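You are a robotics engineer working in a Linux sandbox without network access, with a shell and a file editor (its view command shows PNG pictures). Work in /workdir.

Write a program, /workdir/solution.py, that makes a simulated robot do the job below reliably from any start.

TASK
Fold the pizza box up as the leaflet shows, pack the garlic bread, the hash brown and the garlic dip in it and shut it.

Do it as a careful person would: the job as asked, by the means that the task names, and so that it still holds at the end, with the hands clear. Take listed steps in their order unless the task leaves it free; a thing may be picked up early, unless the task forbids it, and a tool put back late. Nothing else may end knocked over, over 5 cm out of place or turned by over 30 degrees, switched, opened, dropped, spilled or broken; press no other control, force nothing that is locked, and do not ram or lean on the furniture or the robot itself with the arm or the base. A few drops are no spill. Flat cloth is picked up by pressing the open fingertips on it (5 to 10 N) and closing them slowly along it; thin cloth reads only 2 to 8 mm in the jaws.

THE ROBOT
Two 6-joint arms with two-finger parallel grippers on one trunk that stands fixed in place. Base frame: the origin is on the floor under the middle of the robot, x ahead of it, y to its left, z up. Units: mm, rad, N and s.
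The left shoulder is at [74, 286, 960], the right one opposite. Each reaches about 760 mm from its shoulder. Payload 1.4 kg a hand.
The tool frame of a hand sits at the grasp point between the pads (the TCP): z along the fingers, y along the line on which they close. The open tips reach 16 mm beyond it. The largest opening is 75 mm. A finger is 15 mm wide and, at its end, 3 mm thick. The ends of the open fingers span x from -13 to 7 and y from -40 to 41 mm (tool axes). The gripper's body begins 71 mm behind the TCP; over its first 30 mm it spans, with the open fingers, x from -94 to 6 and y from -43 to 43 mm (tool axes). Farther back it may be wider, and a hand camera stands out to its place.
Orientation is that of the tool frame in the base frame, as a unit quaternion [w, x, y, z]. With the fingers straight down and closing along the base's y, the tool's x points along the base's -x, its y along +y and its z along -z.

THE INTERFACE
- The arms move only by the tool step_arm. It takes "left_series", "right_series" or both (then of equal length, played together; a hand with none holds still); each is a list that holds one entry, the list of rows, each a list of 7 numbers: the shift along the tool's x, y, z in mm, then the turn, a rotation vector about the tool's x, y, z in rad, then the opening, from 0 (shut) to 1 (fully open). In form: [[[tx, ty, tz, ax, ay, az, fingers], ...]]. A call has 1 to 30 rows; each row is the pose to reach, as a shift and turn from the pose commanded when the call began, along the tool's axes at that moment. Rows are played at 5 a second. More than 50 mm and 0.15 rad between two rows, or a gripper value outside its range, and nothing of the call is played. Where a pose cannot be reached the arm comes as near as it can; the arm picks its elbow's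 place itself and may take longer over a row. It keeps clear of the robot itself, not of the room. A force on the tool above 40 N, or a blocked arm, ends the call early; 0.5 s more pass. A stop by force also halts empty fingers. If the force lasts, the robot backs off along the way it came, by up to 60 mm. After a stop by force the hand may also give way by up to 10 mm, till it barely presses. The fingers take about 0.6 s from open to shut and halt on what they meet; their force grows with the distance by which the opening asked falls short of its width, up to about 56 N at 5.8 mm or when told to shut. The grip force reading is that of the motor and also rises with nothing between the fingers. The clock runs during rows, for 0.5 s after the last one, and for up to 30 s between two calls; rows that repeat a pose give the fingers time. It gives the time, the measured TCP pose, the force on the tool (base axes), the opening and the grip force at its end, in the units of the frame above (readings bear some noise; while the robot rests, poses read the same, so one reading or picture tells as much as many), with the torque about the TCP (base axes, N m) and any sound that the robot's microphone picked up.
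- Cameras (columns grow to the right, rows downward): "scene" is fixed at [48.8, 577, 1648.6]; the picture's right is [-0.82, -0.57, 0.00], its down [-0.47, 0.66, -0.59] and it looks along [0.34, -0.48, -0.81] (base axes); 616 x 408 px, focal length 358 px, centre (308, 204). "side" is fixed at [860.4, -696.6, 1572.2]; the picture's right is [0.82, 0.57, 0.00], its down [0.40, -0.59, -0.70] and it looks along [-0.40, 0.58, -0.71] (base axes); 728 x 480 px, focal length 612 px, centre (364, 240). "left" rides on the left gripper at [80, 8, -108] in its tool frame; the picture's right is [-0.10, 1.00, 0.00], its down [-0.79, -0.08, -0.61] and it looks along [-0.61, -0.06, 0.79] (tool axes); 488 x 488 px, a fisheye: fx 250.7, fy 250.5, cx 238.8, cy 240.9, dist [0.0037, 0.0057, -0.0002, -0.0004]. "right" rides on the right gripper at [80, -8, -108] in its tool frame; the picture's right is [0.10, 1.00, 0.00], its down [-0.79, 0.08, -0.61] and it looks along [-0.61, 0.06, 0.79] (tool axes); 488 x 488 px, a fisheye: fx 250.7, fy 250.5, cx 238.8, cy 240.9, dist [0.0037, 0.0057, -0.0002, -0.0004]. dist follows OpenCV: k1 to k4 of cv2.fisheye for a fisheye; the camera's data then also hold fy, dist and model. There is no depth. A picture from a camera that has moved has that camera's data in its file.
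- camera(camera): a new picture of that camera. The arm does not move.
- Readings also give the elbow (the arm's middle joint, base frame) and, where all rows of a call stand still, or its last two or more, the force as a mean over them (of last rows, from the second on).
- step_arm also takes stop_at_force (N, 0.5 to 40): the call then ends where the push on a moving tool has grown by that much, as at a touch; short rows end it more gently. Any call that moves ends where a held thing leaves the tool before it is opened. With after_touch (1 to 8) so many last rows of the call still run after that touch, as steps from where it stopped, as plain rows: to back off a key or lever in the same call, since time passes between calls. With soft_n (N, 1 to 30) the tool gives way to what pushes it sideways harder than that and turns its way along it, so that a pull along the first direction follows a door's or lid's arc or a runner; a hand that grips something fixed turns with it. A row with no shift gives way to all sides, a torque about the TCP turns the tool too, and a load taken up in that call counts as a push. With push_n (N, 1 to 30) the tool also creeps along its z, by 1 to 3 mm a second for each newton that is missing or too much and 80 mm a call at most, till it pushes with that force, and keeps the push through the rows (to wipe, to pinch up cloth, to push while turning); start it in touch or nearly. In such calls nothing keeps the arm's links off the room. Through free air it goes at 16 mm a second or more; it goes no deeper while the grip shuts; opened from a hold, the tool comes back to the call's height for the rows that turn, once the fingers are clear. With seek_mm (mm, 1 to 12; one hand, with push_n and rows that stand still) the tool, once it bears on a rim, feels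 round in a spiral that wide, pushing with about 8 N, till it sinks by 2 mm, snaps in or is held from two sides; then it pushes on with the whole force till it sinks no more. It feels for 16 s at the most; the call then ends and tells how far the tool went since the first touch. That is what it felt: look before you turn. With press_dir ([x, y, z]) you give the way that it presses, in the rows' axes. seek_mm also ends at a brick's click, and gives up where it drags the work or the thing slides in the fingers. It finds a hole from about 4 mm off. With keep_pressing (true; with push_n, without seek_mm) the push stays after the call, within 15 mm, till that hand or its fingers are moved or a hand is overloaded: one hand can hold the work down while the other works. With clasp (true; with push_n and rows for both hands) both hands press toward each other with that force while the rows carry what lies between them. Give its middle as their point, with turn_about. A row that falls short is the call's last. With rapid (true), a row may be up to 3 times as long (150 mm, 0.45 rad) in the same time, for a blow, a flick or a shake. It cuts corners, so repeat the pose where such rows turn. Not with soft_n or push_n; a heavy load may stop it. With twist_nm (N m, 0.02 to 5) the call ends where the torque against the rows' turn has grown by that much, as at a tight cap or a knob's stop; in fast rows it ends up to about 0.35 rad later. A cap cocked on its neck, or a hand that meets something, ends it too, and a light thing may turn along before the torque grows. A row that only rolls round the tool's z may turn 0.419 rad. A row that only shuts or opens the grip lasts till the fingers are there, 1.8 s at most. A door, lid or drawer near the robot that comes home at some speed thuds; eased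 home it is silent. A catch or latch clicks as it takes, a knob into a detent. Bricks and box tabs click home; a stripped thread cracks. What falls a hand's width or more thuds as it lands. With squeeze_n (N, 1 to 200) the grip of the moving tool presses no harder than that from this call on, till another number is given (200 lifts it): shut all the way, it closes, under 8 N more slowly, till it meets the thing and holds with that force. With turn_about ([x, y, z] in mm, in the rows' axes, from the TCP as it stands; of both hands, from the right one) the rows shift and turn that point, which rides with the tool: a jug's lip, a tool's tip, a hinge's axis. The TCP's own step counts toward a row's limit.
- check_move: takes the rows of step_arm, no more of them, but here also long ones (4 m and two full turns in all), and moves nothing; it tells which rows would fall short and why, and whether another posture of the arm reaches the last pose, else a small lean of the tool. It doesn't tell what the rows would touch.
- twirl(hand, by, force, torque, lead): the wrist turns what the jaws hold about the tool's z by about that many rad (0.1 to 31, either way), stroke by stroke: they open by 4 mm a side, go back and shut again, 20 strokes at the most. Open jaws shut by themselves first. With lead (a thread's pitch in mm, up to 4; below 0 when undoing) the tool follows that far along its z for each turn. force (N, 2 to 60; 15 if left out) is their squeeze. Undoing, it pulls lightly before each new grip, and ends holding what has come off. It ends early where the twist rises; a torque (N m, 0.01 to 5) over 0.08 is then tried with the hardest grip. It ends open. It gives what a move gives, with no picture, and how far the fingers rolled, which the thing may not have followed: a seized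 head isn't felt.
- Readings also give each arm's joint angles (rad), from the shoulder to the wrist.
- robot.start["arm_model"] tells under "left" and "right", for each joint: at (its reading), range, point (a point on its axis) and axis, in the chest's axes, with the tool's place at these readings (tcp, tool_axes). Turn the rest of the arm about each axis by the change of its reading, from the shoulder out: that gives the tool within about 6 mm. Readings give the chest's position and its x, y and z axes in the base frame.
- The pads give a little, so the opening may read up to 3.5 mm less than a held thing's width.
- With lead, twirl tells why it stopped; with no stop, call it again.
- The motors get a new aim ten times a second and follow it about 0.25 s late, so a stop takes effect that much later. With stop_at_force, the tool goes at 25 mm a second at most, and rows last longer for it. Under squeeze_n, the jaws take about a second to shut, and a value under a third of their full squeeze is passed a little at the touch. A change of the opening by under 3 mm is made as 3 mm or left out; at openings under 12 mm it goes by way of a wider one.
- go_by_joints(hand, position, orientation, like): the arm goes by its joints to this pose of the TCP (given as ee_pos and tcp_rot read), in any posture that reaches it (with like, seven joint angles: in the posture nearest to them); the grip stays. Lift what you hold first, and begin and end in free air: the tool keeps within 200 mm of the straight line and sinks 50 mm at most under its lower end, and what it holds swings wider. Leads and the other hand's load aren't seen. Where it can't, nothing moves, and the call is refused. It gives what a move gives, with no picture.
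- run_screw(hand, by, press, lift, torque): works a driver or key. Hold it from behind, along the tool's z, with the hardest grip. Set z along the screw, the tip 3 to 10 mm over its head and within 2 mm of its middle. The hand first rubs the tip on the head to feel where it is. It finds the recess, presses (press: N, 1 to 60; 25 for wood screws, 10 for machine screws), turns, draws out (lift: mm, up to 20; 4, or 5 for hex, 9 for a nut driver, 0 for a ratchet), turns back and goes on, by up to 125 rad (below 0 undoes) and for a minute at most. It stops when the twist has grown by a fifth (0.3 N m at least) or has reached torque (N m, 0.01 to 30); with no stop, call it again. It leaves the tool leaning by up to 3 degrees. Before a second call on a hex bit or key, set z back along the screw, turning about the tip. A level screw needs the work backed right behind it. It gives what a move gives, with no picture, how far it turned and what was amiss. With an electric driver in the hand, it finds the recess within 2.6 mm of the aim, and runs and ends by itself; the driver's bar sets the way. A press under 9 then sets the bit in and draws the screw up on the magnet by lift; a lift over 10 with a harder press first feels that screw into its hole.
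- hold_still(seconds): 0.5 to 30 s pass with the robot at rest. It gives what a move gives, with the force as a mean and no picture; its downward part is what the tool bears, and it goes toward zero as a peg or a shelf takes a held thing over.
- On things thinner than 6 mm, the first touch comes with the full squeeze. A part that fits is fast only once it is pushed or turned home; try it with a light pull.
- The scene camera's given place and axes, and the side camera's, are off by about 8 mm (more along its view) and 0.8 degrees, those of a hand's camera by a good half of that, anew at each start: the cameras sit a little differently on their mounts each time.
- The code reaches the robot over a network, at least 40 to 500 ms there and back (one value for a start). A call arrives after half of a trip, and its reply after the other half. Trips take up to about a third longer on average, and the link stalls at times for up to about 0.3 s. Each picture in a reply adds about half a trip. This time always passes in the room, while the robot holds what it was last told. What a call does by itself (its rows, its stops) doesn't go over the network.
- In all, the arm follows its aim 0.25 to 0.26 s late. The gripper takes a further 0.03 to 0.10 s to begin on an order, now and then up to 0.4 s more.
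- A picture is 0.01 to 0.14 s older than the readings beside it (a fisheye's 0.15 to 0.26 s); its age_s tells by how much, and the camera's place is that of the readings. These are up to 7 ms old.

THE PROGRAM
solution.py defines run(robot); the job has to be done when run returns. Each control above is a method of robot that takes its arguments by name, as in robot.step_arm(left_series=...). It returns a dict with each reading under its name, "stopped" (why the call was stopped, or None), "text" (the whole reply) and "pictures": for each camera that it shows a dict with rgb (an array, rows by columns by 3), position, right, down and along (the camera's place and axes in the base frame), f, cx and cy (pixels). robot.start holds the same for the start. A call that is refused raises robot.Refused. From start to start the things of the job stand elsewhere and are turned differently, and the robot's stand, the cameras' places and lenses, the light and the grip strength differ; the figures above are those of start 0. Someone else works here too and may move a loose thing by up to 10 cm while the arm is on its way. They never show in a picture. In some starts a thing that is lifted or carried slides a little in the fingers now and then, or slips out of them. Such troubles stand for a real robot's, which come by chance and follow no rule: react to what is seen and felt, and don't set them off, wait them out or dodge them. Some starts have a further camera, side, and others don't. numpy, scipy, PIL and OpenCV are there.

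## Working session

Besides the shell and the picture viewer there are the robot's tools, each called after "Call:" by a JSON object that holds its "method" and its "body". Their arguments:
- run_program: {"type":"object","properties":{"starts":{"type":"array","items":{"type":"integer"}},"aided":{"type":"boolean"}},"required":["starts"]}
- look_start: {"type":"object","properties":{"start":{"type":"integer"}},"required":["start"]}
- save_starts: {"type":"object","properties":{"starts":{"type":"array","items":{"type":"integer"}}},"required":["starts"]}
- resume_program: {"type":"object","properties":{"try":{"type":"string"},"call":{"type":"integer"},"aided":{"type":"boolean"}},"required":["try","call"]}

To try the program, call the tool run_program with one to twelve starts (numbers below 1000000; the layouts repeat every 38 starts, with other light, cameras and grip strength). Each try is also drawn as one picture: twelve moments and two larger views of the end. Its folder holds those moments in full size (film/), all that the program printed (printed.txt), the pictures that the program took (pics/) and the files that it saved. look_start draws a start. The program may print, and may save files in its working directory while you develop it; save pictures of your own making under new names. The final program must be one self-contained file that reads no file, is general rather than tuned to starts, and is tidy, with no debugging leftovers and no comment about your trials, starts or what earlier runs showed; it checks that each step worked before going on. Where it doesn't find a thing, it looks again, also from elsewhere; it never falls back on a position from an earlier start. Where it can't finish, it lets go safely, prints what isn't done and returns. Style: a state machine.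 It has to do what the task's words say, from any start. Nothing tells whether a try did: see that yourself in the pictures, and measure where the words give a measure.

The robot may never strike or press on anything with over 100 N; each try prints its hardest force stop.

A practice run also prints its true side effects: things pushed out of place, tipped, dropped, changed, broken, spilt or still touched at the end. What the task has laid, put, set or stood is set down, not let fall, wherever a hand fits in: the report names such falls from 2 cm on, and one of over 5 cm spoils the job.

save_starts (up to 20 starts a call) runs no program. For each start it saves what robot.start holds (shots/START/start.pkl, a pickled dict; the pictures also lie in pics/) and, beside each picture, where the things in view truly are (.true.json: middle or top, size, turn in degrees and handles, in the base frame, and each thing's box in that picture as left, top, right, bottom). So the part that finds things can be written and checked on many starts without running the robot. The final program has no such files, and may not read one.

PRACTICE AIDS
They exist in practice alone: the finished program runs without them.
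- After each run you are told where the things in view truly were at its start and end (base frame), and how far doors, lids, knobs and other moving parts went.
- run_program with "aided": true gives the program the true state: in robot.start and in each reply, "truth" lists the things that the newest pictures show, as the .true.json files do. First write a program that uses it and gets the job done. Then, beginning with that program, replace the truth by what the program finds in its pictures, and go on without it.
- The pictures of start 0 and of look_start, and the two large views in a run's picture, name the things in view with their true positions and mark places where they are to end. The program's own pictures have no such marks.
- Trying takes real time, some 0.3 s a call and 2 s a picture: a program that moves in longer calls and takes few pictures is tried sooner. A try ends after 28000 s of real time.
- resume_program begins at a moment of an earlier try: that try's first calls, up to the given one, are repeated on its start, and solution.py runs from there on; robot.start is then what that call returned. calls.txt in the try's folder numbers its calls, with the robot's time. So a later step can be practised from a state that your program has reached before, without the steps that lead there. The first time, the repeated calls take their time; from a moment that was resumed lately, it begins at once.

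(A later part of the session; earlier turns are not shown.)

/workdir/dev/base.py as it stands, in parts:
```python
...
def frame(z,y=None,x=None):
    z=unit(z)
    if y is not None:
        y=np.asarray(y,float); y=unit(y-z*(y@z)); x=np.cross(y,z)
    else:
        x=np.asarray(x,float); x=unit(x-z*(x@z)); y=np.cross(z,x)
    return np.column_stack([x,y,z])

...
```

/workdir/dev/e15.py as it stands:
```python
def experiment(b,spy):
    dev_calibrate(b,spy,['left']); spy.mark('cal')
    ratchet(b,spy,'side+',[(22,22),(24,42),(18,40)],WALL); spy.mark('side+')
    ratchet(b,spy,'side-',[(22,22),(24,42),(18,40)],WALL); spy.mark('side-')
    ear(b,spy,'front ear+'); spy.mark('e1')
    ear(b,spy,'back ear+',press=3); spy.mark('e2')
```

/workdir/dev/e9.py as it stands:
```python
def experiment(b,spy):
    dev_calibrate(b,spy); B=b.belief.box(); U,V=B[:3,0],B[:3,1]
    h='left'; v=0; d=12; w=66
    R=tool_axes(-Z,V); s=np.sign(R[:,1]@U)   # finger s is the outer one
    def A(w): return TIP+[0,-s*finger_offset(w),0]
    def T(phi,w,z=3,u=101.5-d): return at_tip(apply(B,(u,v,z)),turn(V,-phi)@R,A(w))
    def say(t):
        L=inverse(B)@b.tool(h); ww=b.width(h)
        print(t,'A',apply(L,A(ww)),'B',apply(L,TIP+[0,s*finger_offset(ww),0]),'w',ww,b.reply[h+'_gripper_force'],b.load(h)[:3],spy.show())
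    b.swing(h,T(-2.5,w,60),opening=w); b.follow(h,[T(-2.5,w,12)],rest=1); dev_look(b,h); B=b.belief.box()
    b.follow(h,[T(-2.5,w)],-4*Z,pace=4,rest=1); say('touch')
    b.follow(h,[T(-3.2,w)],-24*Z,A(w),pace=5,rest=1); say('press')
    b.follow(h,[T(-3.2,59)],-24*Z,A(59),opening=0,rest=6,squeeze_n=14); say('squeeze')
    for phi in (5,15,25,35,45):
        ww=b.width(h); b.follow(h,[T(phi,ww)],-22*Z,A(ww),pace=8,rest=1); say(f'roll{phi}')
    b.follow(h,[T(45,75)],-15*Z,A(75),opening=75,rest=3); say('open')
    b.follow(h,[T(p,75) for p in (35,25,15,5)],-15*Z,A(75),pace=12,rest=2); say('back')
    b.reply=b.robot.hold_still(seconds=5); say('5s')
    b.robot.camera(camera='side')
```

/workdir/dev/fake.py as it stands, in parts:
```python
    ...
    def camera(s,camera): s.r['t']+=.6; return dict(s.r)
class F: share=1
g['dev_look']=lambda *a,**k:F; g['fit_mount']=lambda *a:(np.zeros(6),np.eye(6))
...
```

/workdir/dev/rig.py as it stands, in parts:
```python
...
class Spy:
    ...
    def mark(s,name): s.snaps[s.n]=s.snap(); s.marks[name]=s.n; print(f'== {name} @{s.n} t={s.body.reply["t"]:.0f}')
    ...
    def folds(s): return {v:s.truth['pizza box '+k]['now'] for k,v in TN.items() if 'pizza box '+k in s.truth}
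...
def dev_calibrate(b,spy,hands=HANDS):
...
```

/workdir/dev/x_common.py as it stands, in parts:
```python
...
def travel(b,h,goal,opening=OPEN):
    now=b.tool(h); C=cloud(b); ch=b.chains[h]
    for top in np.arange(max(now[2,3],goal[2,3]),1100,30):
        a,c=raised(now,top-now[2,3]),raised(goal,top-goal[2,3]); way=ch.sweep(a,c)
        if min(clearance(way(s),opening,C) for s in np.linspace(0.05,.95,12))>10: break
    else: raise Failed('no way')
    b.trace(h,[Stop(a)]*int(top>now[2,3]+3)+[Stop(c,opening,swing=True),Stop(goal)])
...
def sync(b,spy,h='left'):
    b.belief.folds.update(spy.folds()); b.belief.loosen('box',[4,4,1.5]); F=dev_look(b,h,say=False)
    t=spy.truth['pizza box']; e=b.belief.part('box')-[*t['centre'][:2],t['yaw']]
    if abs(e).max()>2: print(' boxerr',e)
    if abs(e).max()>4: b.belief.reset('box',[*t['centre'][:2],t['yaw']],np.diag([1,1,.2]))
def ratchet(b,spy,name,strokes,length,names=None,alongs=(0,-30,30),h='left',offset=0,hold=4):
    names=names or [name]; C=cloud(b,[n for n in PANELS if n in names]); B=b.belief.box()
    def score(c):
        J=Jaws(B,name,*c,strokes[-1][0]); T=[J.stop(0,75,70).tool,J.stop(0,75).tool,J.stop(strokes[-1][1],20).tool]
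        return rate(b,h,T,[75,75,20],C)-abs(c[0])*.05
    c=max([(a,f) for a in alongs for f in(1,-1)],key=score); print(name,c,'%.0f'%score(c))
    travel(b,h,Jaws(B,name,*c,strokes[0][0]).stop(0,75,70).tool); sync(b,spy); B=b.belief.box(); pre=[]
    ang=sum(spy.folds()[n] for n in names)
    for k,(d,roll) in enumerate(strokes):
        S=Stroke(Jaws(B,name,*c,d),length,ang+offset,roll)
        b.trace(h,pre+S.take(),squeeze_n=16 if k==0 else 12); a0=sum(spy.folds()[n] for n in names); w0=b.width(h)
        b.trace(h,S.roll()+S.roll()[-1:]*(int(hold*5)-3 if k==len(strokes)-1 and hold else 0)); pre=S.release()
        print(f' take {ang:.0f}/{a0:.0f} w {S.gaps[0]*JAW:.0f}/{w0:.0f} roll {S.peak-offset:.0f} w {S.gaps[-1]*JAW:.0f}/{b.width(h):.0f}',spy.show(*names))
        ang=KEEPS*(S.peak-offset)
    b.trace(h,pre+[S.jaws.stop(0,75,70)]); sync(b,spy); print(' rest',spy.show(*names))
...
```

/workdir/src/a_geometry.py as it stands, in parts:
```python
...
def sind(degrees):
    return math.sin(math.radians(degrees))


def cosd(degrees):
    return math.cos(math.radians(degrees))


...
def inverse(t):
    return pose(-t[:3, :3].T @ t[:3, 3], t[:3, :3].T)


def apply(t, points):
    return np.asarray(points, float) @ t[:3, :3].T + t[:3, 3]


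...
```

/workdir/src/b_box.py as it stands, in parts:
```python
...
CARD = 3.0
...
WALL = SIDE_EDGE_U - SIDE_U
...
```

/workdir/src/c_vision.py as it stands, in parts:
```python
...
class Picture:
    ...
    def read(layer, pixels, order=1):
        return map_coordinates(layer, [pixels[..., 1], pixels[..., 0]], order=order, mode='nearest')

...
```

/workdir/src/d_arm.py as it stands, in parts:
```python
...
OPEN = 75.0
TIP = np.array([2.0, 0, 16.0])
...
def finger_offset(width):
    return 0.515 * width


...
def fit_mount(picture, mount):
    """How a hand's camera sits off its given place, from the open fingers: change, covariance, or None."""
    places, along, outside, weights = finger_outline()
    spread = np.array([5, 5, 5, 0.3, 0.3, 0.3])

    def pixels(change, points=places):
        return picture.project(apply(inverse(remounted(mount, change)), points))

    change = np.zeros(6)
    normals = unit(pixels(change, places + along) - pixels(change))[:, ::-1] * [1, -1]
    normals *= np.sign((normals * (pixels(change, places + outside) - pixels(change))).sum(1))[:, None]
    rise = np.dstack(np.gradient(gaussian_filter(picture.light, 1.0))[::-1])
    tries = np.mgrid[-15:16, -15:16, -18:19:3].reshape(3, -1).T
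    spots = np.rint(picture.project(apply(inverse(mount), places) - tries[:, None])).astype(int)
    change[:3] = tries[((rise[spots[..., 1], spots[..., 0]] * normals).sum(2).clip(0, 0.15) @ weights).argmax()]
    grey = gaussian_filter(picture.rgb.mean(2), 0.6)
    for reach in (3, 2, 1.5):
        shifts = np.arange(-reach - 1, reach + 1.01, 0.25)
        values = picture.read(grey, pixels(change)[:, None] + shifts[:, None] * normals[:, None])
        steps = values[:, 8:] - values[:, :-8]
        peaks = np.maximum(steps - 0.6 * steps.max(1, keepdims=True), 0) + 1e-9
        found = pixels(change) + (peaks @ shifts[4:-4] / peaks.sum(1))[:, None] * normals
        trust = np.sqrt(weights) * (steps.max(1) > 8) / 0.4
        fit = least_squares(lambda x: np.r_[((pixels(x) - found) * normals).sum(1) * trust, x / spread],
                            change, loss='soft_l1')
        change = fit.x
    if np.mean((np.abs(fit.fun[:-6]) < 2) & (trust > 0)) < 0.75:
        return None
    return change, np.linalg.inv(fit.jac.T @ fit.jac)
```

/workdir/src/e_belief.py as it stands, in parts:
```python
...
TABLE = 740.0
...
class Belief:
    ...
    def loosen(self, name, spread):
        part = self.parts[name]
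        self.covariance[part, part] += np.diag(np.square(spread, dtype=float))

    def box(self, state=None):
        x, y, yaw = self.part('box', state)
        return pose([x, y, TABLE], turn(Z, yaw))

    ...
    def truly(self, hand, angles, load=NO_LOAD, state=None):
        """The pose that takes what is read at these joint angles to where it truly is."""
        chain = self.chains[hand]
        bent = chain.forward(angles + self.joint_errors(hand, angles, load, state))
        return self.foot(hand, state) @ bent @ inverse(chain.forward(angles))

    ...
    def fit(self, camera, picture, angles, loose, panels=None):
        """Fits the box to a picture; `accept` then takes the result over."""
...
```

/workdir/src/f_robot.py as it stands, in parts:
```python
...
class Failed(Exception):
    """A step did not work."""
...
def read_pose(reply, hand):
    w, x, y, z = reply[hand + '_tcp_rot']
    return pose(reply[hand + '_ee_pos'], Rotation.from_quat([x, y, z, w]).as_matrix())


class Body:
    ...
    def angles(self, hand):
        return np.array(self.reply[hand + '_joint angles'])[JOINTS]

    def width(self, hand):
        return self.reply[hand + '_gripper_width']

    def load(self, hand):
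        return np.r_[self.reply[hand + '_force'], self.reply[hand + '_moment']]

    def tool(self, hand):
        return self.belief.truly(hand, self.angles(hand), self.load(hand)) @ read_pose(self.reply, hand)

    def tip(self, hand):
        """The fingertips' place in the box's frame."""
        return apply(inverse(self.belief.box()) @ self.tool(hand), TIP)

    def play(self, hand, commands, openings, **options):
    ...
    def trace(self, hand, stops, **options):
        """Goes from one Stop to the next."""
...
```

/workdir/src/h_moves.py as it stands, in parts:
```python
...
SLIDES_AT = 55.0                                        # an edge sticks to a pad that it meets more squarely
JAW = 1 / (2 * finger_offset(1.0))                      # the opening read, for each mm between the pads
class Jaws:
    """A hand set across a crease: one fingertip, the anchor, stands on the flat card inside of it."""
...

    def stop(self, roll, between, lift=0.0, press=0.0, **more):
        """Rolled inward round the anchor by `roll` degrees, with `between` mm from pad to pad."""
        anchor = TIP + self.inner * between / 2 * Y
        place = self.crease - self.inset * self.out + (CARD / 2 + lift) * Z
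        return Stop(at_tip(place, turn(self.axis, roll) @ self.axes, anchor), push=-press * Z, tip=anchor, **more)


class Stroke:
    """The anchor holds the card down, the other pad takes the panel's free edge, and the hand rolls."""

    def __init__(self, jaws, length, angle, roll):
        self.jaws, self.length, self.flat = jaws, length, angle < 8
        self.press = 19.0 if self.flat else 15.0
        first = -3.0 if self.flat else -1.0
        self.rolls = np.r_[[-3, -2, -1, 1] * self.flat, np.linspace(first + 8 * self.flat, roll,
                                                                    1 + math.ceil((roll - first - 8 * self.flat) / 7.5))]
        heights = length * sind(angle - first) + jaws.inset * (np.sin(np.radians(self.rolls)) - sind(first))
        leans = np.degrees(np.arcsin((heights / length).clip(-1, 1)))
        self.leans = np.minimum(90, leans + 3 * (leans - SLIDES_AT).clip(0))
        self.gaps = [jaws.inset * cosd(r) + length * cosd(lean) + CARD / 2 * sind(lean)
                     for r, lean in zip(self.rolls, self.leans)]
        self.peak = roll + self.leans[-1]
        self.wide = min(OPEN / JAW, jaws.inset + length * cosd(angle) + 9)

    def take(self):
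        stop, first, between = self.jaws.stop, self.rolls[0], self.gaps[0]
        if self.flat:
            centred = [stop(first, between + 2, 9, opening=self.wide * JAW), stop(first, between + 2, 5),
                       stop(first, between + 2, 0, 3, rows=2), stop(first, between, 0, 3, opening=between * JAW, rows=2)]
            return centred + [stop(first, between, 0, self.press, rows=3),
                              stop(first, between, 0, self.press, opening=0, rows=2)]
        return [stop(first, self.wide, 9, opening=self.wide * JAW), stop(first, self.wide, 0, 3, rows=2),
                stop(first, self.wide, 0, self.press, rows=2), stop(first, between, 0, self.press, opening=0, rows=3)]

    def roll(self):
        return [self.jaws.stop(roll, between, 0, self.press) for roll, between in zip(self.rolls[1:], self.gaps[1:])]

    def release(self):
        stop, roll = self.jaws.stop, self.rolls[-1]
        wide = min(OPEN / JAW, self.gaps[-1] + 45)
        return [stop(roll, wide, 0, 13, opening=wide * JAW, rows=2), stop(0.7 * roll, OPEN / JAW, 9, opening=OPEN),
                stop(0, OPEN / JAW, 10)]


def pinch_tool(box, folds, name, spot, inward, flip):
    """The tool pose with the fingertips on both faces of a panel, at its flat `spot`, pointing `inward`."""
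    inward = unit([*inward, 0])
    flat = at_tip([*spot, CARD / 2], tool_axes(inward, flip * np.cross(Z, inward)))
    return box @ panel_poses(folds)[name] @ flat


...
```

Call:
{"method": "run_program", "body": {"starts": [17,55,35], "aided": true}}

```text
start 17: the program ran to its end; ended at 61 s after 33 calls; force stops 0; side effects: none; picture: runs/021_start17/film.png
truly, at the start (base frame, mm): pizza box middle [364.0, 249.0, 741.0], turned -5.0 degrees; garlic bread middle [362.0, -241.0, 760.0], turned -176.0 degrees; pizza box inside top [364.0, 250.0, 743.0], turned -5.0 degrees; hash brown middle [372.0, -151.0, 759.0], turned 174.0 degrees; garlic dip middle [353.0, -68.0, 764.0], turned -168.0 degrees; order board middle [362.0, -156.0, 745.0], turned 180.0 degrees; pizza box inner wall middle [347.0, 65.0, 741.0], turned to 0.0 degrees (shut 90.0, open 0.0); pizza box left front ear middle [227.0, 128.0, 741.0], turned to 0.0 degrees (shut 90.0, open 0.0); pizza box wall top middle [349.0, 91.0, 741.0], turned to -0.0 degrees (shut 90.0, open 0.0); pizza box front wall middle [352.0, 119.0, 741.0], turned to -0.0 degrees (shut 90.0, open 0.0); pizza box left side middle [238.0, 260.0, 741.0], turned to 0.0 degrees (shut 90.0, open 0.0); pizza box right front ear middle [477.0, 105.0, 741.0], turned to -0.0 degrees (shut 90.0, open 0.0); pizza box right side middle [489.0, 237.0, 741.0], turned to 0.0 degrees (shut 90.0, open 0.0); pizza box left back ear middle [250.0, 390.0, 741.0], turned to 0.0 degrees (shut 90.0, open 0.0); pizza box back wall middle [375.0, 379.0, 741.0], turned to -0.0 degrees (shut 90.0, open 0.0); pizza box right back ear middle [500.0, 367.0, 741.0], turned to 0.0 degrees (shut 90.0, open 0.0)
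truly, at the end (base frame, mm): pizza box middle [365.0, 252.0, 741.0], turned -6.0 degrees; garlic bread middle [362.0, -241.0, 760.0], turned -176.0 degrees; pizza box inside top [365.0, 253.0, 743.0], turned -6.0 degrees; hash brown middle [372.0, -151.0, 759.0], turned 174.0 degrees; garlic dip middle [353.0, -68.0, 764.0], turned -168.0 degrees; pizza box right side middle [490.0, 238.0, 742.0], turned to 0.2 degrees (shut 90.0, open 0.0); pizza box right back ear middle [504.0, 367.0, 742.0], turned to 0.4 degrees (shut 90.0, open 0.0); pizza box right front ear middle [475.0, 106.0, 742.0], turned to 0.2 degrees (shut 90.0, open 0.0); pizza box back wall middle [379.0, 382.0, 742.0], turned to 0.0 degrees (shut 90.0, open 0.0); pizza box front wall middle [350.0, 122.0, 742.0], turned to 0.8 degrees (shut 90.0, open 0.0); pizza box wall top middle [347.0, 94.0, 742.0], turned to -0.0 degrees (shut 90.0, open 0.0); pizza box leaflet middle [707.0, 274.0, 873.0], turned -81.0 degrees; order board middle [362.0, -156.0, 745.0], turned 180.0 degrees; pizza box inner wall middle [344.0, 68.0, 742.0], turned to -0.1 degrees (shut 90.0, open 0.0); pizza box left side middle [240.0, 266.0, 742.0], turned to 0.0 degrees (shut 90.0, open 0.0); pizza box right lid wing middle [509.0, 497.0, 742.0], turned to 0.0 degrees (shut 90.0, open 0.0)
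truly, parts that move: pizza box inner wall turns from 90 (shut) to 0 (open) degrees: 0 at the start, -0.1 to 0 on the way, -0.1 at the end; pizza box left front ear turns from 90 (shut) to 0 (open) degrees: 0 at the start, 0 to 0 on the way, 0 at the end; pizza box wall top turns from 90 (shut) to 0 (open) degrees: -0 at the start, -0 to -0 on the way, -0 at the end; pizza box front wall turns from 90 (shut) to 0 (open) degrees: -0 at the start, -0 to 0.9 on the way, 0.8 at the end; pizza box left side turns from 90 (shut) to 0 (open) degrees: 0 at the start, 0 to 0 on the way, 0 at the end; pizza box right front ear turns from 90 (shut) to 0 (open) degrees: -0 at the start, -0 to 0.2 on the way, 0.2 at the end; pizza box right side turns from 90 (shut) to 0 (open) degrees: 0 at the start, 0 to 11.9 on the way, 0.2 at the end; pizza box left back ear turns from 90 (shut) to 0 (open) degrees: 0 at the start, 0 to 0 on the way, 0 at the end
box [363.8 249.4  -5. ]  box 364 249 -5 
== cal @9 t=13
22 16: [-2 1.3 w63.3 g15 z3.2,4.8][0 3.7 w63.3 g14 z4.7,5.3][3 8.1 w63.1 g13 z4.6,8.6][6 11.9 w62.9 g11 z4.7,12.1][10 0.1 w34.9 g0 z4.6,10.2]
12 16: [-2 1.1 w58.2 g10 z2.9,4.7][0 4.0 w58.1 g16 z4.5,5.1][3 7.0 w58.0 g15 z4.3,7.4][6 10.8 w57.8 g14 z3.8,10.1][10 -0.0 w54.7 g0 z4.3,14.1][15 0.1 w38.5 g0 z4.5,14.2]
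22 26: [-2 4.6 w44.7 g27 z4.0,4.1]

start 55: the program ran to its end; ended at 73 s after 33 calls; force stops 0; side effects: none; picture: runs/021_start55/film.png
truly, at the start (base frame, mm): pizza box middle [364.0, 249.0, 741.0], turned -5.0 degrees; garlic bread middle [362.0, -241.0, 760.0], turned -176.0 degrees; pizza box inside top [364.0, 250.0, 743.0], turned -5.0 degrees; hash brown middle [372.0, -151.0, 759.0], turned 174.0 degrees; garlic dip middle [353.0, -68.0, 764.0], turned -168.0 degrees; pizza box front wall middle [352.0, 119.0, 741.0], turned to -0.0 degrees (shut 90.0, open 0.0); pizza box wall top middle [349.0, 91.0, 741.0], turned to -0.0 degrees (shut 90.0, open 0.0); pizza box inner wall middle [347.0, 65.0, 741.0], turned to 0.0 degrees (shut 90.0, open 0.0); order board middle [362.0, -156.0, 745.0], turned 180.0 degrees; pizza box left front ear middle [227.0, 128.0, 741.0], turned to 0.0 degrees (shut 90.0, open 0.0); pizza box right front ear middle [477.0, 105.0, 741.0], turned to -0.0 degrees (shut 90.0, open 0.0); pizza box left side middle [238.0, 260.0, 741.0], turned to 0.0 degrees (shut 90.0, open 0.0); pizza box right side middle [489.0, 237.0, 741.0], turned to 0.0 degrees (shut 90.0, open 0.0); pizza box back wall middle [375.0, 379.0, 741.0], turned to -0.0 degrees (shut 90.0, open 0.0); pizza box left back ear middle [250.0, 390.0, 741.0], turned to 0.0 degrees (shut 90.0, open 0.0); pizza box right back ear middle [500.0, 367.0, 741.0], turned to 0.0 degrees (shut 90.0, open 0.0)
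truly, at the end (base frame, mm): pizza box middle [365.0, 251.0, 741.0], turned -6.0 degrees; garlic bread middle [362.0, -241.0, 760.0], turned -176.0 degrees; pizza box inside top [365.0, 252.0, 743.0], turned -6.0 degrees; hash brown middle [372.0, -151.0, 759.0], turned 174.0 degrees; garlic dip middle [353.0, -68.0, 764.0], turned -168.0 degrees; pizza box right side middle [490.0, 237.0, 742.0], turned to 0.3 degrees (shut 90.0, open 0.0); pizza box right back ear middle [504.0, 367.0, 742.0], turned to 0.2 degrees (shut 90.0, open 0.0); pizza box right front ear middle [476.0, 106.0, 742.0], turned to 0.3 degrees (shut 90.0, open 0.0); pizza box back wall middle [379.0, 381.0, 742.0], turned to 0.1 degrees (shut 90.0, open 0.0); pizza box front wall middle [351.0, 121.0, 742.0], turned to 0.7 degrees (shut 90.0, open 0.0); pizza box wall top middle [348.0, 93.0, 742.0], turned to -0.1 degrees (shut 90.0, open 0.0); pizza box leaflet middle [707.0, 274.0, 873.0], turned -81.0 degrees; order board middle [362.0, -156.0, 745.0], turned 180.0 degrees; pizza box inner wall middle [345.0, 67.0, 742.0], turned to -0.1 degrees (shut 90.0, open 0.0); pizza box left side middle [240.0, 264.0, 742.0], turned to 0.1 degrees (shut 90.0, open 0.0); pizza box right lid wing middle [508.0, 496.0, 742.0], turned to 0.0 degrees (shut 90.0, open 0.0)
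truly, parts that move: pizza box front wall turns from 90 (shut) to 0 (open) degrees: -0 at the start, -0 to 0.7 on the way, 0.7 at the end; pizza box wall top turns from 90 (shut) to 0 (open) degrees: -0 at the start, -0.1 to -0 on the way, -0.1 at the end; pizza box inner wall turns from 90 (shut) to 0 (open) degrees: 0 at the start, -0.1 to 0 on the way, -0.1 at the end; pizza box left front ear turns from 90 (shut) to 0 (open) degrees: 0 at the start, 0 to 0 on the way, 0 at the end; pizza box right front ear turns from 90 (shut) to 0 (open) degrees: -0 at the start, -0 to 0.3 on the way, 0.3 at the end; pizza box left side turns from 90 (shut) to 0 (open) degrees: 0 at the start, 0 to 0.1 on the way, 0.1 at the end; pizza box right side turns from 90 (shut) to 0 (open) degrees: 0 at the start, 0 to 15.3 on the way, 0.3 at the end; pizza box back wall turns from 90 (shut) to 0 (open) degrees: -0 at the start, -0 to 0.2 on the way, 0.1 at the end
box [363.8 249.4  -5. ]  box 364 249 -5 
== cal @9 t=16
22 16: [-2 1.5 w63.3 g15 z3.4,4.6][0 4.0 w63.3 g15 z4.8,5.6][3 8.4 w63.0 g14 z4.7,9.2][6 12.2 w62.7 g12 z4.4,12.0][10 0.1 w43.7 g0 z4.5,12.2]
12 16: [-2 1.5 w56.0 g14 z3.5,4.7][0 3.7 w56.0 g14 z4.5,5.2][3 7.5 w56.0 g13 z4.4,8.2][6 11.2 w55.7 g12 z4.6,11.5][10 15.3 w55.4 g11 z4.4,15.4][15 0.1 w39.5 g0 z4.7,15.3]
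22 26: [-2 4.5 w44.8 g26 z3.9,4.0]

start 35: the program ran to its end; ended at 37 s after 20 calls; force stops 0; side effects: none; picture: runs/021_start35/film.png
truly, at the start (base frame, mm): pizza box middle [405.0, 235.0, 741.0], turned -11.0 degrees; garlic bread middle [444.0, -226.0, 760.0], turned -170.0 degrees; pizza box inside top [406.0, 237.0, 743.0], turned -11.0 degrees; hash brown middle [444.0, -136.0, 759.0], turned -180.0 degrees; garlic dip middle [415.0, -56.0, 764.0], turned -162.0 degrees; pizza box left front ear middle [257.0, 129.0, 741.0], turned to -0.0 degrees (shut 90.0, open 0.0); pizza box front wall middle [380.0, 107.0, 741.0], turned to -0.0 degrees (shut 90.0, open 0.0); pizza box wall top middle [375.0, 80.0, 741.0], turned to 0.0 degrees (shut 90.0, open 0.0); pizza box inner wall middle [370.0, 53.0, 741.0], turned to 0.0 degrees (shut 90.0, open 0.0); pizza box left side middle [282.0, 259.0, 741.0], turned to 0.0 degrees (shut 90.0, open 0.0); pizza box right front ear middle [503.0, 81.0, 741.0], turned to -0.0 degrees (shut 90.0, open 0.0); order board middle [435.0, -142.0, 745.0], turned -174.0 degrees; pizza box right side middle [529.0, 211.0, 741.0], turned to 0.0 degrees (shut 90.0, open 0.0); pizza box left back ear middle [307.0, 387.0, 741.0], turned to 0.0 degrees (shut 90.0, open 0.0); pizza box back wall middle [431.0, 363.0, 741.0], turned to -0.0 degrees (shut 90.0, open 0.0); pizza box right back ear middle [554.0, 339.0, 741.0], turned to 0.0 degrees (shut 90.0, open 0.0)
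truly, at the end (base frame, mm): pizza box middle [398.0, 237.0, 741.0], turned -12.0 degrees; garlic bread middle [444.0, -226.0, 760.0], turned -170.0 degrees; pizza box inside top [398.0, 238.0, 743.0], turned -12.0 degrees; hash brown middle [444.0, -136.0, 759.0], turned -180.0 degrees; garlic dip middle [415.0, -56.0, 764.0], turned -162.0 degrees; pizza box right side middle [521.0, 212.0, 746.0], turned to 10.5 degrees (shut 90.0, open 0.0); pizza box right back ear middle [547.0, 339.0, 746.0], turned to 0.1 degrees (shut 90.0, open 0.0); pizza box right front ear middle [494.0, 82.0, 746.0], turned to 0.0 degrees (shut 90.0, open 0.0); pizza box back wall middle [424.0, 365.0, 742.0], turned to 0.0 degrees (shut 90.0, open 0.0); pizza box front wall middle [372.0, 109.0, 742.0], turned to 0.1 degrees (shut 90.0, open 0.0); pizza box wall top middle [367.0, 82.0, 742.0], turned to -0.0 degrees (shut 90.0, open 0.0); pizza box inner wall middle [361.0, 55.0, 742.0], turned to -0.0 degrees (shut 90.0, open 0.0); pizza box left side middle [275.0, 262.0, 742.0], turned to 0.0 degrees (shut 90.0, open 0.0); pizza box leaflet middle [772.0, 138.0, 873.0], turned -80.0 degrees; pizza box right lid wing middle [564.0, 468.0, 742.0], turned to 0.0 degrees (shut 90.0, open 0.0); pizza box left back ear middle [301.0, 389.0, 742.0], turned to 0.0 degrees (shut 90.0, open 0.0)
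truly, parts that move: pizza box left front ear turns from 90 (shut) to 0 (open) degrees: -0 at the start, -0 to -0 on the way, -0 at the end; pizza box front wall turns from 90 (shut) to 0 (open) degrees: -0 at the start, -0 to 0.1 on the way, 0.1 at the end; pizza box wall top turns from 90 (shut) to 0 (open) degrees: 0 at the start, 0 to 0 on the way, -0 at the end; pizza box inner wall turns from 90 (shut) to 0 (open) degrees: 0 at the start, 0 to 0 on the way, -0 at the end; pizza box left side turns from 90 (shut) to 0 (open) degrees: 0 at the start, 0 to 0 on the way, 0 at the end; pizza box right front ear turns from 90 (shut) to 0 (open) degrees: -0 at the start, -0 to -0 on the way, 0 at the end; pizza box right side turns from 90 (shut) to 0 (open) degrees: 0 at the start, 0 to 23.2 on the way, 10.5 at the end; pizza box left back ear turns from 90 (shut) to 0 (open) degrees: 0 at the start, 0 to 0 on the way, 0 at the end
box [403.3 235.3 -11. ]  box 405 235 -11 
== cal @9 t=14
 boxerr [ 0.3 -2.5  0. ]
22 16: [-2 1.6 w62.4 g13 z3.6,5.1][0 3.9 w62.4 g12 z5.2,5.8][3 8.1 w62.2 g15 z5.0,9.1][6 11.9 w61.9 g13 z5.3,12.7][10 16.3 w61.6 g15 z4.9,15.9][15 23.2 w61.0 g15 z4.7,21.1][22 10.5 w47.3 g0 z5.4,23.6]
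```

```bash
cd /workdir
python3 - <<'E'
s=open('src/h_moves.py').read()
a=s.index("class Stroke"); e=s.index("def pinch_tool")
s=s[:a]+'''class Stroke:
    """The anchor holds the card down, the other pad takes the panel's free edge, and the hand rolls."""

    def __init__(self, jaws, length, angle, roll):
        self.jaws, self.flat = jaws, angle < 8
        self.press, self.squeeze = (21.0, 27.0) if self.flat else (15.0, 14.0)
        self.first, second = (-3.0, 2.0) if self.flat else (-1.0, -1.0)
        self.rolls = np.linspace(second, roll, 1 + math.ceil((roll - second) / (5 if self.flat else 7.5)))
        heights = (length * sind(angle - self.first)
                   + jaws.inset * (np.sin(np.radians(self.rolls)) - sind(self.first)))
        leans = np.degrees(np.arcsin((heights / length).clip(-1, 1)))
        leans = np.minimum(90, leans + 3 * (leans - SLIDES_AT).clip(0))
        self.gaps = [jaws.inset * cosd(r) + length * cosd(lean) + CARD / 2 * sind(lean)
                     for r, lean in zip(self.rolls, leans)]
        self.peak = roll + leans[-1]
        self.wide = min(OPEN / JAW, jaws.inset + length * cosd(angle) + 9)

    def take(self):
        """On a flat panel the pad is first laid to the edge, while the fingertips still slide."""
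        stop, first, between, press = self.jaws.stop, self.first, self.gaps[0], self.press
        if self.flat:
            return [stop(first, between + 2, 9, opening=self.wide * JAW), stop(first, between + 2, 5),
                    stop(first, between + 2, 0, 3, rows=2), stop(first, between, 0, 3, opening=between * JAW, rows=2),
                    stop(first, between, 0, press, rows=3), stop(first, between, 0, press, opening=0, rows=2),
                    stop(self.rolls[0], between, 0, press, rows=3)]
        return [stop(first, self.wide, 9, opening=self.wide * JAW), stop(first, self.wide, 0, 3, rows=2),
                stop(first, self.wide, 0, press, rows=2), stop(first, between, 0, press, opening=0, rows=2)]

    def roll(self):
        return [self.jaws.stop(roll, between, 0, self.press) for roll, between in zip(self.rolls, self.gaps)]

    def release(self):
        stop, roll = self.jaws.stop, self.rolls[-1]
        wide = min(OPEN / JAW, self.gaps[-1] + 45)
        return [stop(roll, wide, 0, 13, opening=wide * JAW, rows=2), stop(0.7 * roll, OPEN / JAW, 9, opening=OPEN),
                stop(0, OPEN / JAW, 10)]


'''+s[e:]
open('src/h_moves.py','w').write(s)
s=open('dev/x_common.py').read()
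s=s.replace("squeeze_n=16 if k==0 else 12","squeeze_n=14").replace("if k==len(strokes)-1 and hold else 0));","if k==len(strokes)-1 and hold else 0),squeeze_n=S.squeeze);")
open('dev/x_common.py','w').write(s)
E
dev/mk dev/e15.py; python3 dev/fake.py 17 | head -12
```

```text
box [364. 249.  -5.]  box 364 249 -5 
== cal @5 t=12
side+ (0, 1) 37
 take 0/0 w 68/0 roll 36 w 66/0 side+=0 box 364 249 -5 
 take 18/0 w 68/0 roll 84 w 53/0 side+=0 box 364 249 -5 
 take 42/0 w 53/0 roll 130 w 15/0 side+=0 box 364 249 -5 
 rest side+=0 box 364 249 -5 
== side+ @13 t=39
side- (30, -1) 8
 take 0/0 w 68/0 roll 36 w 66/0 side-=0 box 364 249 -5 
 take 18/0 w 68/0 roll 84 w 53/0 side-=0 box 364 249 -5 
 take 42/0 w 53/0 roll 130 w 15/0 side-=0 box 364 249 -5 
```

Call:
{"method": "run_program", "body": {"starts": [17], "aided": true}}

```text
start 17: the program ran to its end; ended at 51 s after 22 calls; force stops 1, the hardest at 40 N; side effects: order box is still touched; order box left side is still touched; picture: runs/022_start17/film.png
truly, at the start (base frame, mm): pizza box middle [364.0, 249.0, 741.0], turned -5.0 degrees; garlic bread middle [362.0, -241.0, 760.0], turned -176.0 degrees; pizza box inside top [364.0, 250.0, 743.0], turned -5.0 degrees; hash brown middle [372.0, -151.0, 759.0], turned 174.0 degrees; garlic dip middle [353.0, -68.0, 764.0], turned -168.0 degrees; order board middle [362.0, -156.0, 745.0], turned 180.0 degrees; pizza box inner wall middle [347.0, 65.0, 741.0], turned to 0.0 degrees (shut 90.0, open 0.0); pizza box left front ear middle [227.0, 128.0, 741.0], turned to 0.0 degrees (shut 90.0, open 0.0); pizza box wall top middle [349.0, 91.0, 741.0], turned to -0.0 degrees (shut 90.0, open 0.0); pizza box front wall middle [352.0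, 119.0, 741.0], turned to -0.0 degrees (shut 90.0, open 0.0); pizza box left side middle [238.0, 260.0, 741.0], turned to 0.0 degrees (shut 90.0, open 0.0); pizza box right front ear middle [477.0, 105.0, 741.0], turned to -0.0 degrees (shut 90.0, open 0.0); pizza box right side middle [489.0, 237.0, 741.0], turned to 0.0 degrees (shut 90.0, open 0.0); pizza box left back ear middle [250.0, 390.0, 741.0], turned to 0.0 degrees (shut 90.0, open 0.0); pizza box back wall middle [375.0, 379.0, 741.0], turned to -0.0 degrees (shut 90.0, open 0.0); pizza box right back ear middle [500.0, 367.0, 741.0], turned to 0.0 degrees (shut 90.0, open 0.0)
truly, at the end (base frame, mm): pizza box middle [363.0, 252.0, 741.0], turned -6.0 degrees; garlic bread middle [362.0, -241.0, 760.0], turned -176.0 degrees; pizza box inside top [363.0, 254.0, 743.0], turned -6.0 degrees; hash brown middle [372.0, -151.0, 759.0], turned 174.0 degrees; garlic dip middle [353.0, -68.0, 764.0], turned -168.0 degrees; pizza box left side middle [238.0, 265.0, 742.0], turned to 0.1 degrees (shut 90.0, open 0.0); pizza box left back ear middle [251.0, 394.0, 742.0], turned to 0.2 degrees (shut 90.0, open 0.0); pizza box back wall middle [376.0, 382.0, 741.0], turned to 0.0 degrees (shut 90.0, open 0.0); pizza box left front ear middle [225.0, 133.0, 742.0], turned to 0.2 degrees (shut 90.0, open 0.0); pizza box front wall middle [350.0, 122.0, 742.0], turned to 0.2 degrees (shut 90.0, open 0.0); order board middle [362.0, -156.0, 745.0], turned 180.0 degrees; pizza box wall top middle [347.0, 95.0, 742.0], turned to -0.0 degrees (shut 90.0, open 0.0); pizza box left lid wing middle [273.0, 522.0, 742.0], turned to 0.0 degrees (shut 90.0, open 0.0); pizza box right side middle [488.0, 240.0, 742.0],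 turned to 0.5 degrees (shut 90.0, open 0.0); pizza box inner wall middle [344.0, 68.0, 742.0], turned to -0.0 degrees (shut 90.0, open 0.0); pizza box lid middle [388.0, 507.0, 742.0], turned to -0.0 degrees (shut 90.0, open 0.0)
truly, parts that move: pizza box inner wall turns from 90 (shut) to 0 (open) degrees: 0 at the start, 0 to 0 on the way, -0 at the end; pizza box left front ear turns from 90 (shut) to 0 (open) degrees: 0 at the start, 0 to 0.2 on the way, 0.2 at the end; pizza box wall top turns from 90 (shut) to 0 (open) degrees: -0 at the start, -0 to -0 on the way, -0 at the end; pizza box front wall turns from 90 (shut) to 0 (open) degrees: -0 at the start, -0 to 0.3 on the way, 0.2 at the end; pizza box left side turns from 90 (shut) to 0 (open) degrees: 0 at the start, 0 to 0.1 on the way, 0.1 at the end; pizza box right front ear turns from 90 (shut) to 0 (open) degrees: -0 at the start, -0 to 0.2 on the way, 0.2 at the end; pizza box right side turns from 90 (shut) to 0 (open) degrees: 0 at the start, 0 to 7.3 on the way, 0.5 at the end; pizza box left back ear turns from 90 (shut) to 0 (open) degrees: 0 at the start, 0 to 0.2 on the way, 0.2 at the end
box [363.9 249.4  -5.1]  box 364 249 -5 
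== cal @9 t=13
side+ (0, 1) 37
 take 0/7 w 68/65 roll 36 w 66/2 side+=1 box 365 251 -5 
 take 18/1 w 68/64 roll 84 w 53/43 side+=0 box 360 253 -5 
 take 42/1 w 53/62 roll 130 w 15/0 side+=0 box 363 253 -6 
 rest side+=0 box 363 253 -6 
== side+ @19 t=45
side- (30, -1) 8
 boxerr [0.5 2.7 0.4]
FAILED the left arm stopped: stopped in row 11 (left hand): the force on the tool passed its limit at 40 N (the readings are from after the stop); the commanded pose is now the measured one
```

```bash
cd /workdir && python3 - <<'E'
s=open('src/e_belief.py').read()
s+='''
    def touched(self, hand, angles, load, place, height):
        """Takes over that the point of the hand that is read to be at `place` is truly at this height."""
        def measure(state):
            return apply(self.truly(hand, angles, load, state), place)[2:]
        self.loosen(hand + ' arm', [0, 0, 0.4] + [0] * 8)
        slopes = self.slopes(measure, [hand + ' arm'])
        gain = self.covariance @ slopes.T / (slopes @ self.covariance @ slopes.T + 0.2 ** 2)
        self.state += gain @ (height - measure(self.state))
        self.covariance -= gain @ slopes @ self.covariance
'''
open('src/e_belief.py','w').write(s)
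s=open('src/d_arm.py').read()
s=s.replace("return change, np.linalg.inv(fit.jac.T @ fit.jac)","return change, np.linalg.inv(fit.jac.T @ fit.jac) + np.diag([0.4, 0.1, 1.0, 0, 0, 0])")
open('src/d_arm.py','w').write(s)
s=open('src/f_robot.py').read()
s=s.replace('''    def tip(self, hand):
        """The fingertips' place in the box's frame."""
        return apply(inverse(self.belief.box()) @ self.tool(hand), TIP)
''','''    def tips(self, hand):
        """The two fingertips in the tool's frame."""
        return TIP + np.outer([-1, 1], Y) * finger_offset(self.width(hand))

    def touched(self, hand, heights):
        """Takes over that a fingertip rests on something; `heights` tells what lies under each."""
        above = apply(self.tool(hand), self.tips(hand))[:, 2] - heights
        k = above.argmin()
        if abs(above[k]) > 5:
            raise Failed(f'the {hand} hand does not rest where it should')
        self.belief.touched(hand, self.angles(hand), self.load(hand),
                            apply(read_pose(self.reply, hand), self.tips(hand)[k]), heights[k])
        return above
''')
open('src/f_robot.py','w').write(s)
s=open('src/h_moves.py').read()
s=s.replace("press=0.0, **more):","press=0.0, shove=0.0, **more):").replace("push=-press * Z, tip=anchor, **more)","push=-press * Z - shove * self.out,\n                    tip=anchor, **more)")
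open('src/h_moves.py','w').write(s)
E
cat > dev/e16.py <<'E'
def experiment(b,spy):
    dev_calibrate(b,spy,['left']); spy.mark('cal'); h='left'; d=20
    for name,al,fl,sq,press,shove in (('side+',0,1,18,22,9),('side-',30,-1,20,22,0),('side-',30,-1,16,22,11)):
        if spy.folds()[name]>8: break
        B=b.belief.box(); travel(b,h,Jaws(B,name,al,fl,d).stop(0,75,50).tool); sync(b,spy); B=b.belief.box()
        J=Jaws(B,name,al,fl,d); g=d+WALL; st=J.stop
        b.trace(h,[st(-3,g+2,9,opening=75),st(-3,g+2,5),st(-3,g+2,0,4,rows=2)],squeeze_n=14)
        print(name,sq,press,shove,'touch',b.touched(h,TABLE+3*(np.array([-1,1])==J.inner)),b.load(h)[:3])
        def say(r):
            P=apply(b.tool(h),b.tips(h))[::-int(J.inner)]-J.crease; F=b.load(h)[:3]
            print(f'[{r}:{spy.folds()[name]:.0f} g{b.reply["left_gripper_force"]:.0f} A{P[0]@J.out:.1f},{P[0,2]+1.5:.1f} B{P[1]@J.out:.1f},{P[1,2]+1.5:.1f} F{F@J.out:.0f},{F[2]:.0f}]',end='')
        b.trace(h,[st(-3,g,0,4,opening=g*JAW,rows=2),st(-3,g,0,press,rows=3),st(-3,g,0,press,shove,opening=0,rows=2),st(1,g,0,press,shove,rows=3)]); say(1)
        for r in (1,6,11,16,22):
            b.trace(h,[st(r,g-r*.1,0,press,shove)],squeeze_n=sq); say(r)
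            if b.width(h)<g-15: break
        print(); b.trace(h,[st(r,g,0,12,rows=2),st(r,75,9,opening=75,rows=2),st(0,75,30)])
E
dev/mk dev/e16.py; sed -i "s/^class F: share=1/class F: share=1\ng['Body'].touched=lambda *a:0/" dev/fake.py; python3 dev/fake.py 17 | head -12
```

```text
box [364. 249.  -5.]  box 364 249 -5 
== cal @5 t=12
side+ 18 22 9 touch 0 [-0.9 -0.8 -0.3]
[1:0 g0 A-43.0,-13.5 B-43.0,-13.5 F-1,-0][1:0 g0 A-43.1,-13.5 B-43.1,-13.5 F-1,-0]
side- 20 22 0 touch 0 [-0.9 -0.8 -0.3]
[1:0 g0 A35.4,-2.6 B35.4,-2.6 F1,-0][1:0 g0 A35.4,-2.6 B35.4,-2.6 F1,-0]
side- 16 22 11 touch 0 [-0.9 -0.8 -0.3]
[1:0 g0 A-39.0,3.1 B-39.0,3.1 F1,-0][1:0 g0 A-39.1,3.1 B-39.1,3.1 F1,-0]
```

Call:
{"method": "run_program", "body": {"starts": [17,55], "aided": true}}

```text
start 17: the program ran to its end; ended at 33 s after 22 calls; force stops 0; side effects: none; picture: runs/023_start17/film.png
truly, at the start (base frame, mm): pizza box middle [364.0, 249.0, 741.0], turned -5.0 degrees; garlic bread middle [362.0, -241.0, 760.0], turned -176.0 degrees; pizza box inside top [364.0, 250.0, 743.0], turned -5.0 degrees; hash brown middle [372.0, -151.0, 759.0], turned 174.0 degrees; garlic dip middle [353.0, -68.0, 764.0], turned -168.0 degrees; order board middle [362.0, -156.0, 745.0], turned 180.0 degrees; pizza box inner wall middle [347.0, 65.0, 741.0], turned to 0.0 degrees (shut 90.0, open 0.0); pizza box left front ear middle [227.0, 128.0, 741.0], turned to 0.0 degrees (shut 90.0, open 0.0); pizza box wall top middle [349.0, 91.0, 741.0], turned to -0.0 degrees (shut 90.0, open 0.0); pizza box front wall middle [352.0, 119.0, 741.0], turned to -0.0 degrees (shut 90.0, open 0.0); pizza box left side middle [238.0, 260.0, 741.0], turned to 0.0 degrees (shut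 90.0, open 0.0); pizza box right front ear middle [477.0, 105.0, 741.0], turned to -0.0 degrees (shut 90.0, open 0.0); pizza box right side middle [489.0, 237.0, 741.0], turned to 0.0 degrees (shut 90.0, open 0.0); pizza box left back ear middle [250.0, 390.0, 741.0], turned to 0.0 degrees (shut 90.0, open 0.0); pizza box back wall middle [375.0, 379.0, 741.0], turned to -0.0 degrees (shut 90.0, open 0.0); pizza box right back ear middle [500.0, 367.0, 741.0], turned to 0.0 degrees (shut 90.0, open 0.0)
truly, at the end (base frame, mm): pizza box middle [333.0, 252.0, 741.0], turned -6.0 degrees; garlic bread middle [362.0, -241.0, 760.0], turned -176.0 degrees; pizza box inside top [333.0, 253.0, 743.0], turned -6.0 degrees; hash brown middle [372.0, -151.0, 759.0], turned 174.0 degrees; garlic dip middle [353.0, -68.0, 764.0], turned -168.0 degrees; pizza box left side middle [208.0, 265.0, 742.0], turned to 0.1 degrees (shut 90.0, open 0.0); pizza box left back ear middle [222.0, 394.0, 742.0], turned to 0.1 degrees (shut 90.0, open 0.0); pizza box back wall middle [347.0, 382.0, 742.0], turned to 0.0 degrees (shut 90.0, open 0.0); pizza box left front ear middle [194.0, 133.0, 742.0], turned to 0.3 degrees (shut 90.0, open 0.0); pizza box front wall middle [319.0, 122.0, 742.0], turned to 0.3 degrees (shut 90.0, open 0.0); pizza box wall top middle [316.0, 94.0, 742.0], turned to -0.0 degrees (shut 90.0, open 0.0); order board middle [362.0, -156.0, 745.0], turned 180.0 degrees; pizza box left lid wing middle [245.0, 522.0, 742.0], turned to 0.0 degrees (shut 90.0, open 0.0); pizza box right side middle [458.0, 239.0, 744.0], turned to 5.4 degrees (shut 90.0, open 0.0); pizza box inner wall middle [314.0, 68.0, 742.0], turned to -0.0 degrees (shut 90.0, open 0.0);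 pizza box lid middle [360.0, 507.0, 742.0], turned to -0.0 degrees (shut 90.0, open 0.0)
truly, parts that move: pizza box inner wall turns from 90 (shut) to 0 (open) degrees: 0 at the start, 0 to 0 on the way, -0 at the end; pizza box left front ear turns from 90 (shut) to 0 (open) degrees: 0 at the start, 0 to 0.3 on the way, 0.3 at the end; pizza box wall top turns from 90 (shut) to 0 (open) degrees: -0 at the start, -0 to -0 on the way, -0 at the end; pizza box front wall turns from 90 (shut) to 0 (open) degrees: -0 at the start, -0 to 0.3 on the way, 0.3 at the end; pizza box left side turns from 90 (shut) to 0 (open) degrees: 0 at the start, 0 to 0.1 on the way, 0.1 at the end; pizza box right front ear turns from 90 (shut) to 0 (open) degrees: -0 at the start, -0 to 0.4 on the way, 0.4 at the end; pizza box right side turns from 90 (shut) to 0 (open) degrees: 0 at the start, 0 to 22 on the way, 5.4 at the end; pizza box left back ear turns from 90 (shut) to 0 (open) degrees: 0 at the start, 0 to 0.1 on the way, 0.1 at the end
box [364.1 249.3  -5. ]  box 364 249 -5 
== cal @9 t=13
side+ 18 22 9 touch [2.7 3.7] [-0.9  1.1  7.3]
[1:0 g15 A-34.5,1.6 B29.2,-0.9 F8,22][1:0 g15 A-35.6,1.3 B28.0,-1.7 F6,19][6:2 g15 A-51.9,1.3 B10.3,-0.2 F7,22][11:8 g14 A-51.9,0.5 B10.0,4.1 F8,26][16:14 g15 A-53.2,-2.0 B7.9,6.6 F8,26][22:22 g16 A-53.9,-2.1 B5.5,12.5 F4,36]
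 boxerr [6.6 3.4 1.2]
FAILED the left arm stopped: left hand out of reach, approached as far as the arm can: row 2 (row 2: the arm would meet the robot's body; short by 16.0 mm and 0.017 rad)

start 55: the program ran to its end; ended at 42 s after 22 calls; force stops 0; side effects: none; picture: runs/023_start55/film.png
truly, at the start (base frame, mm): pizza box middle [364.0, 249.0, 741.0], turned -5.0 degrees; garlic bread middle [362.0, -241.0, 760.0], turned -176.0 degrees; pizza box inside top [364.0, 250.0, 743.0], turned -5.0 degrees; hash brown middle [372.0, -151.0, 759.0], turned 174.0 degrees; garlic dip middle [353.0, -68.0, 764.0], turned -168.0 degrees; pizza box front wall middle [352.0, 119.0, 741.0], turned to -0.0 degrees (shut 90.0, open 0.0); pizza box wall top middle [349.0, 91.0, 741.0], turned to -0.0 degrees (shut 90.0, open 0.0); pizza box inner wall middle [347.0, 65.0, 741.0], turned to 0.0 degrees (shut 90.0, open 0.0); order board middle [362.0, -156.0, 745.0], turned 180.0 degrees; pizza box left front ear middle [227.0, 128.0, 741.0], turned to 0.0 degrees (shut 90.0, open 0.0); pizza box right front ear middle [477.0, 105.0, 741.0], turned to -0.0 degrees (shut 90.0, open 0.0); pizza box left side middle [238.0, 260.0, 741.0], turned to 0.0 degrees (shut 90.0, open 0.0); pizza box right side middle [489.0, 237.0, 741.0], turned to 0.0 degrees (shut 90.0, open 0.0); pizza box back wall middle [375.0, 379.0, 741.0], turned to -0.0 degrees (shut 90.0, open 0.0); pizza box left back ear middle [250.0, 390.0, 741.0], turned to 0.0 degrees (shut 90.0, open 0.0); pizza box right back ear middle [500.0, 367.0, 741.0], turned to 0.0 degrees (shut 90.0, open 0.0)
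truly, at the end (base frame, mm): pizza box middle [330.0, 253.0, 741.0], turned -6.0 degrees; garlic bread middle [362.0, -241.0, 760.0], turned -176.0 degrees; pizza box inside top [331.0, 255.0, 743.0], turned -6.0 degrees; hash brown middle [372.0, -151.0, 759.0], turned 174.0 degrees; garlic dip middle [353.0, -68.0, 764.0], turned -168.0 degrees; pizza box left side middle [205.0, 267.0, 742.0], turned to 0.0 degrees (shut 90.0, open 0.0); pizza box left back ear middle [220.0, 397.0, 742.0], turned to 0.1 degrees (shut 90.0, open 0.0); pizza box back wall middle [345.0, 383.0, 742.0], turned to 0.0 degrees (shut 90.0, open 0.0); pizza box left front ear middle [191.0, 136.0, 742.0], turned to 0.3 degrees (shut 90.0, open 0.0); pizza box front wall middle [316.0, 123.0, 742.0], turned to 0.3 degrees (shut 90.0, open 0.0); pizza box wall top middle [313.0, 96.0, 742.0], turned to -0.0 degrees (shut 90.0, open 0.0); order board middle [362.0, -156.0, 745.0], turned 180.0 degrees; pizza box right side middle [455.0, 239.0, 744.0], turned to 5.3 degrees (shut 90.0, open 0.0); pizza box left lid wing middle [244.0, 524.0, 742.0], turned to 0.0 degrees (shut 90.0, open 0.0); pizza box inner wall middle [310.0, 69.0, 742.0], turned to -0.0 degrees (shut 90.0, open 0.0); pizza box lid middle [359.0, 508.0, 742.0], turned to -0.0 degrees (shut 90.0, open 0.0)
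truly, parts that move: pizza box front wall turns from 90 (shut) to 0 (open) degrees: -0 at the start, -0 to 0.3 on the way, 0.3 at the end; pizza box wall top turns from 90 (shut) to 0 (open) degrees: -0 at the start, -0 to -0 on the way, -0 at the end; pizza box inner wall turns from 90 (shut) to 0 (open) degrees: 0 at the start, 0 to 0 on the way, -0 at the end; pizza box left front ear turns from 90 (shut) to 0 (open) degrees: 0 at the start, 0 to 0.3 on the way, 0.3 at the end; pizza box right front ear turns from 90 (shut) to 0 (open) degrees: -0 at the start, -0 to 0.2 on the way, 0.2 at the end; pizza box left side turns from 90 (shut) to 0 (open) degrees: 0 at the start, 0 to 0 on the way, 0 at the end; pizza box right side turns from 90 (shut) to 0 (open) degrees: 0 at the start, 0 to 21.4 on the way, 5.3 at the end; pizza box back wall turns from 90 (shut) to 0 (open) degrees: -0 at the start, -0 to 0.1 on the way, 0 at the end
box [364.1 249.4  -5. ]  box 364 249 -5 
== cal @9 t=16
side+ 18 22 9 touch [2.8 3.4] [-0.8  0.3  9.4]
[1:1 g14 A-33.0,1.6 B30.4,-0.8 F9,22][1:1 g14 A-34.5,1.3 B28.9,-1.4 F7,20][6:1 g14 A-54.9,1.4 B7.6,-1.0 F6,21][11:8 g15 A-54.5,1.2 B7.7,4.5 F8,25][16:14 g16 A-58.0,-2.0 B3.5,5.8 F5,26][22:21 g16 A-56.6,-1.6 B2.9,12.4 F4,35]
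 look left 10 0.03 4.2 [ 9.1 10.9  0.9] {}
 boxerr [33.3 -3.1  1.2]
FAILED the left arm stopped: left hand out of reach, approached as far as the arm can: row 2 (row 2: the arm would meet the robot's body; short by 20.0 mm and 0.017 rad)
```

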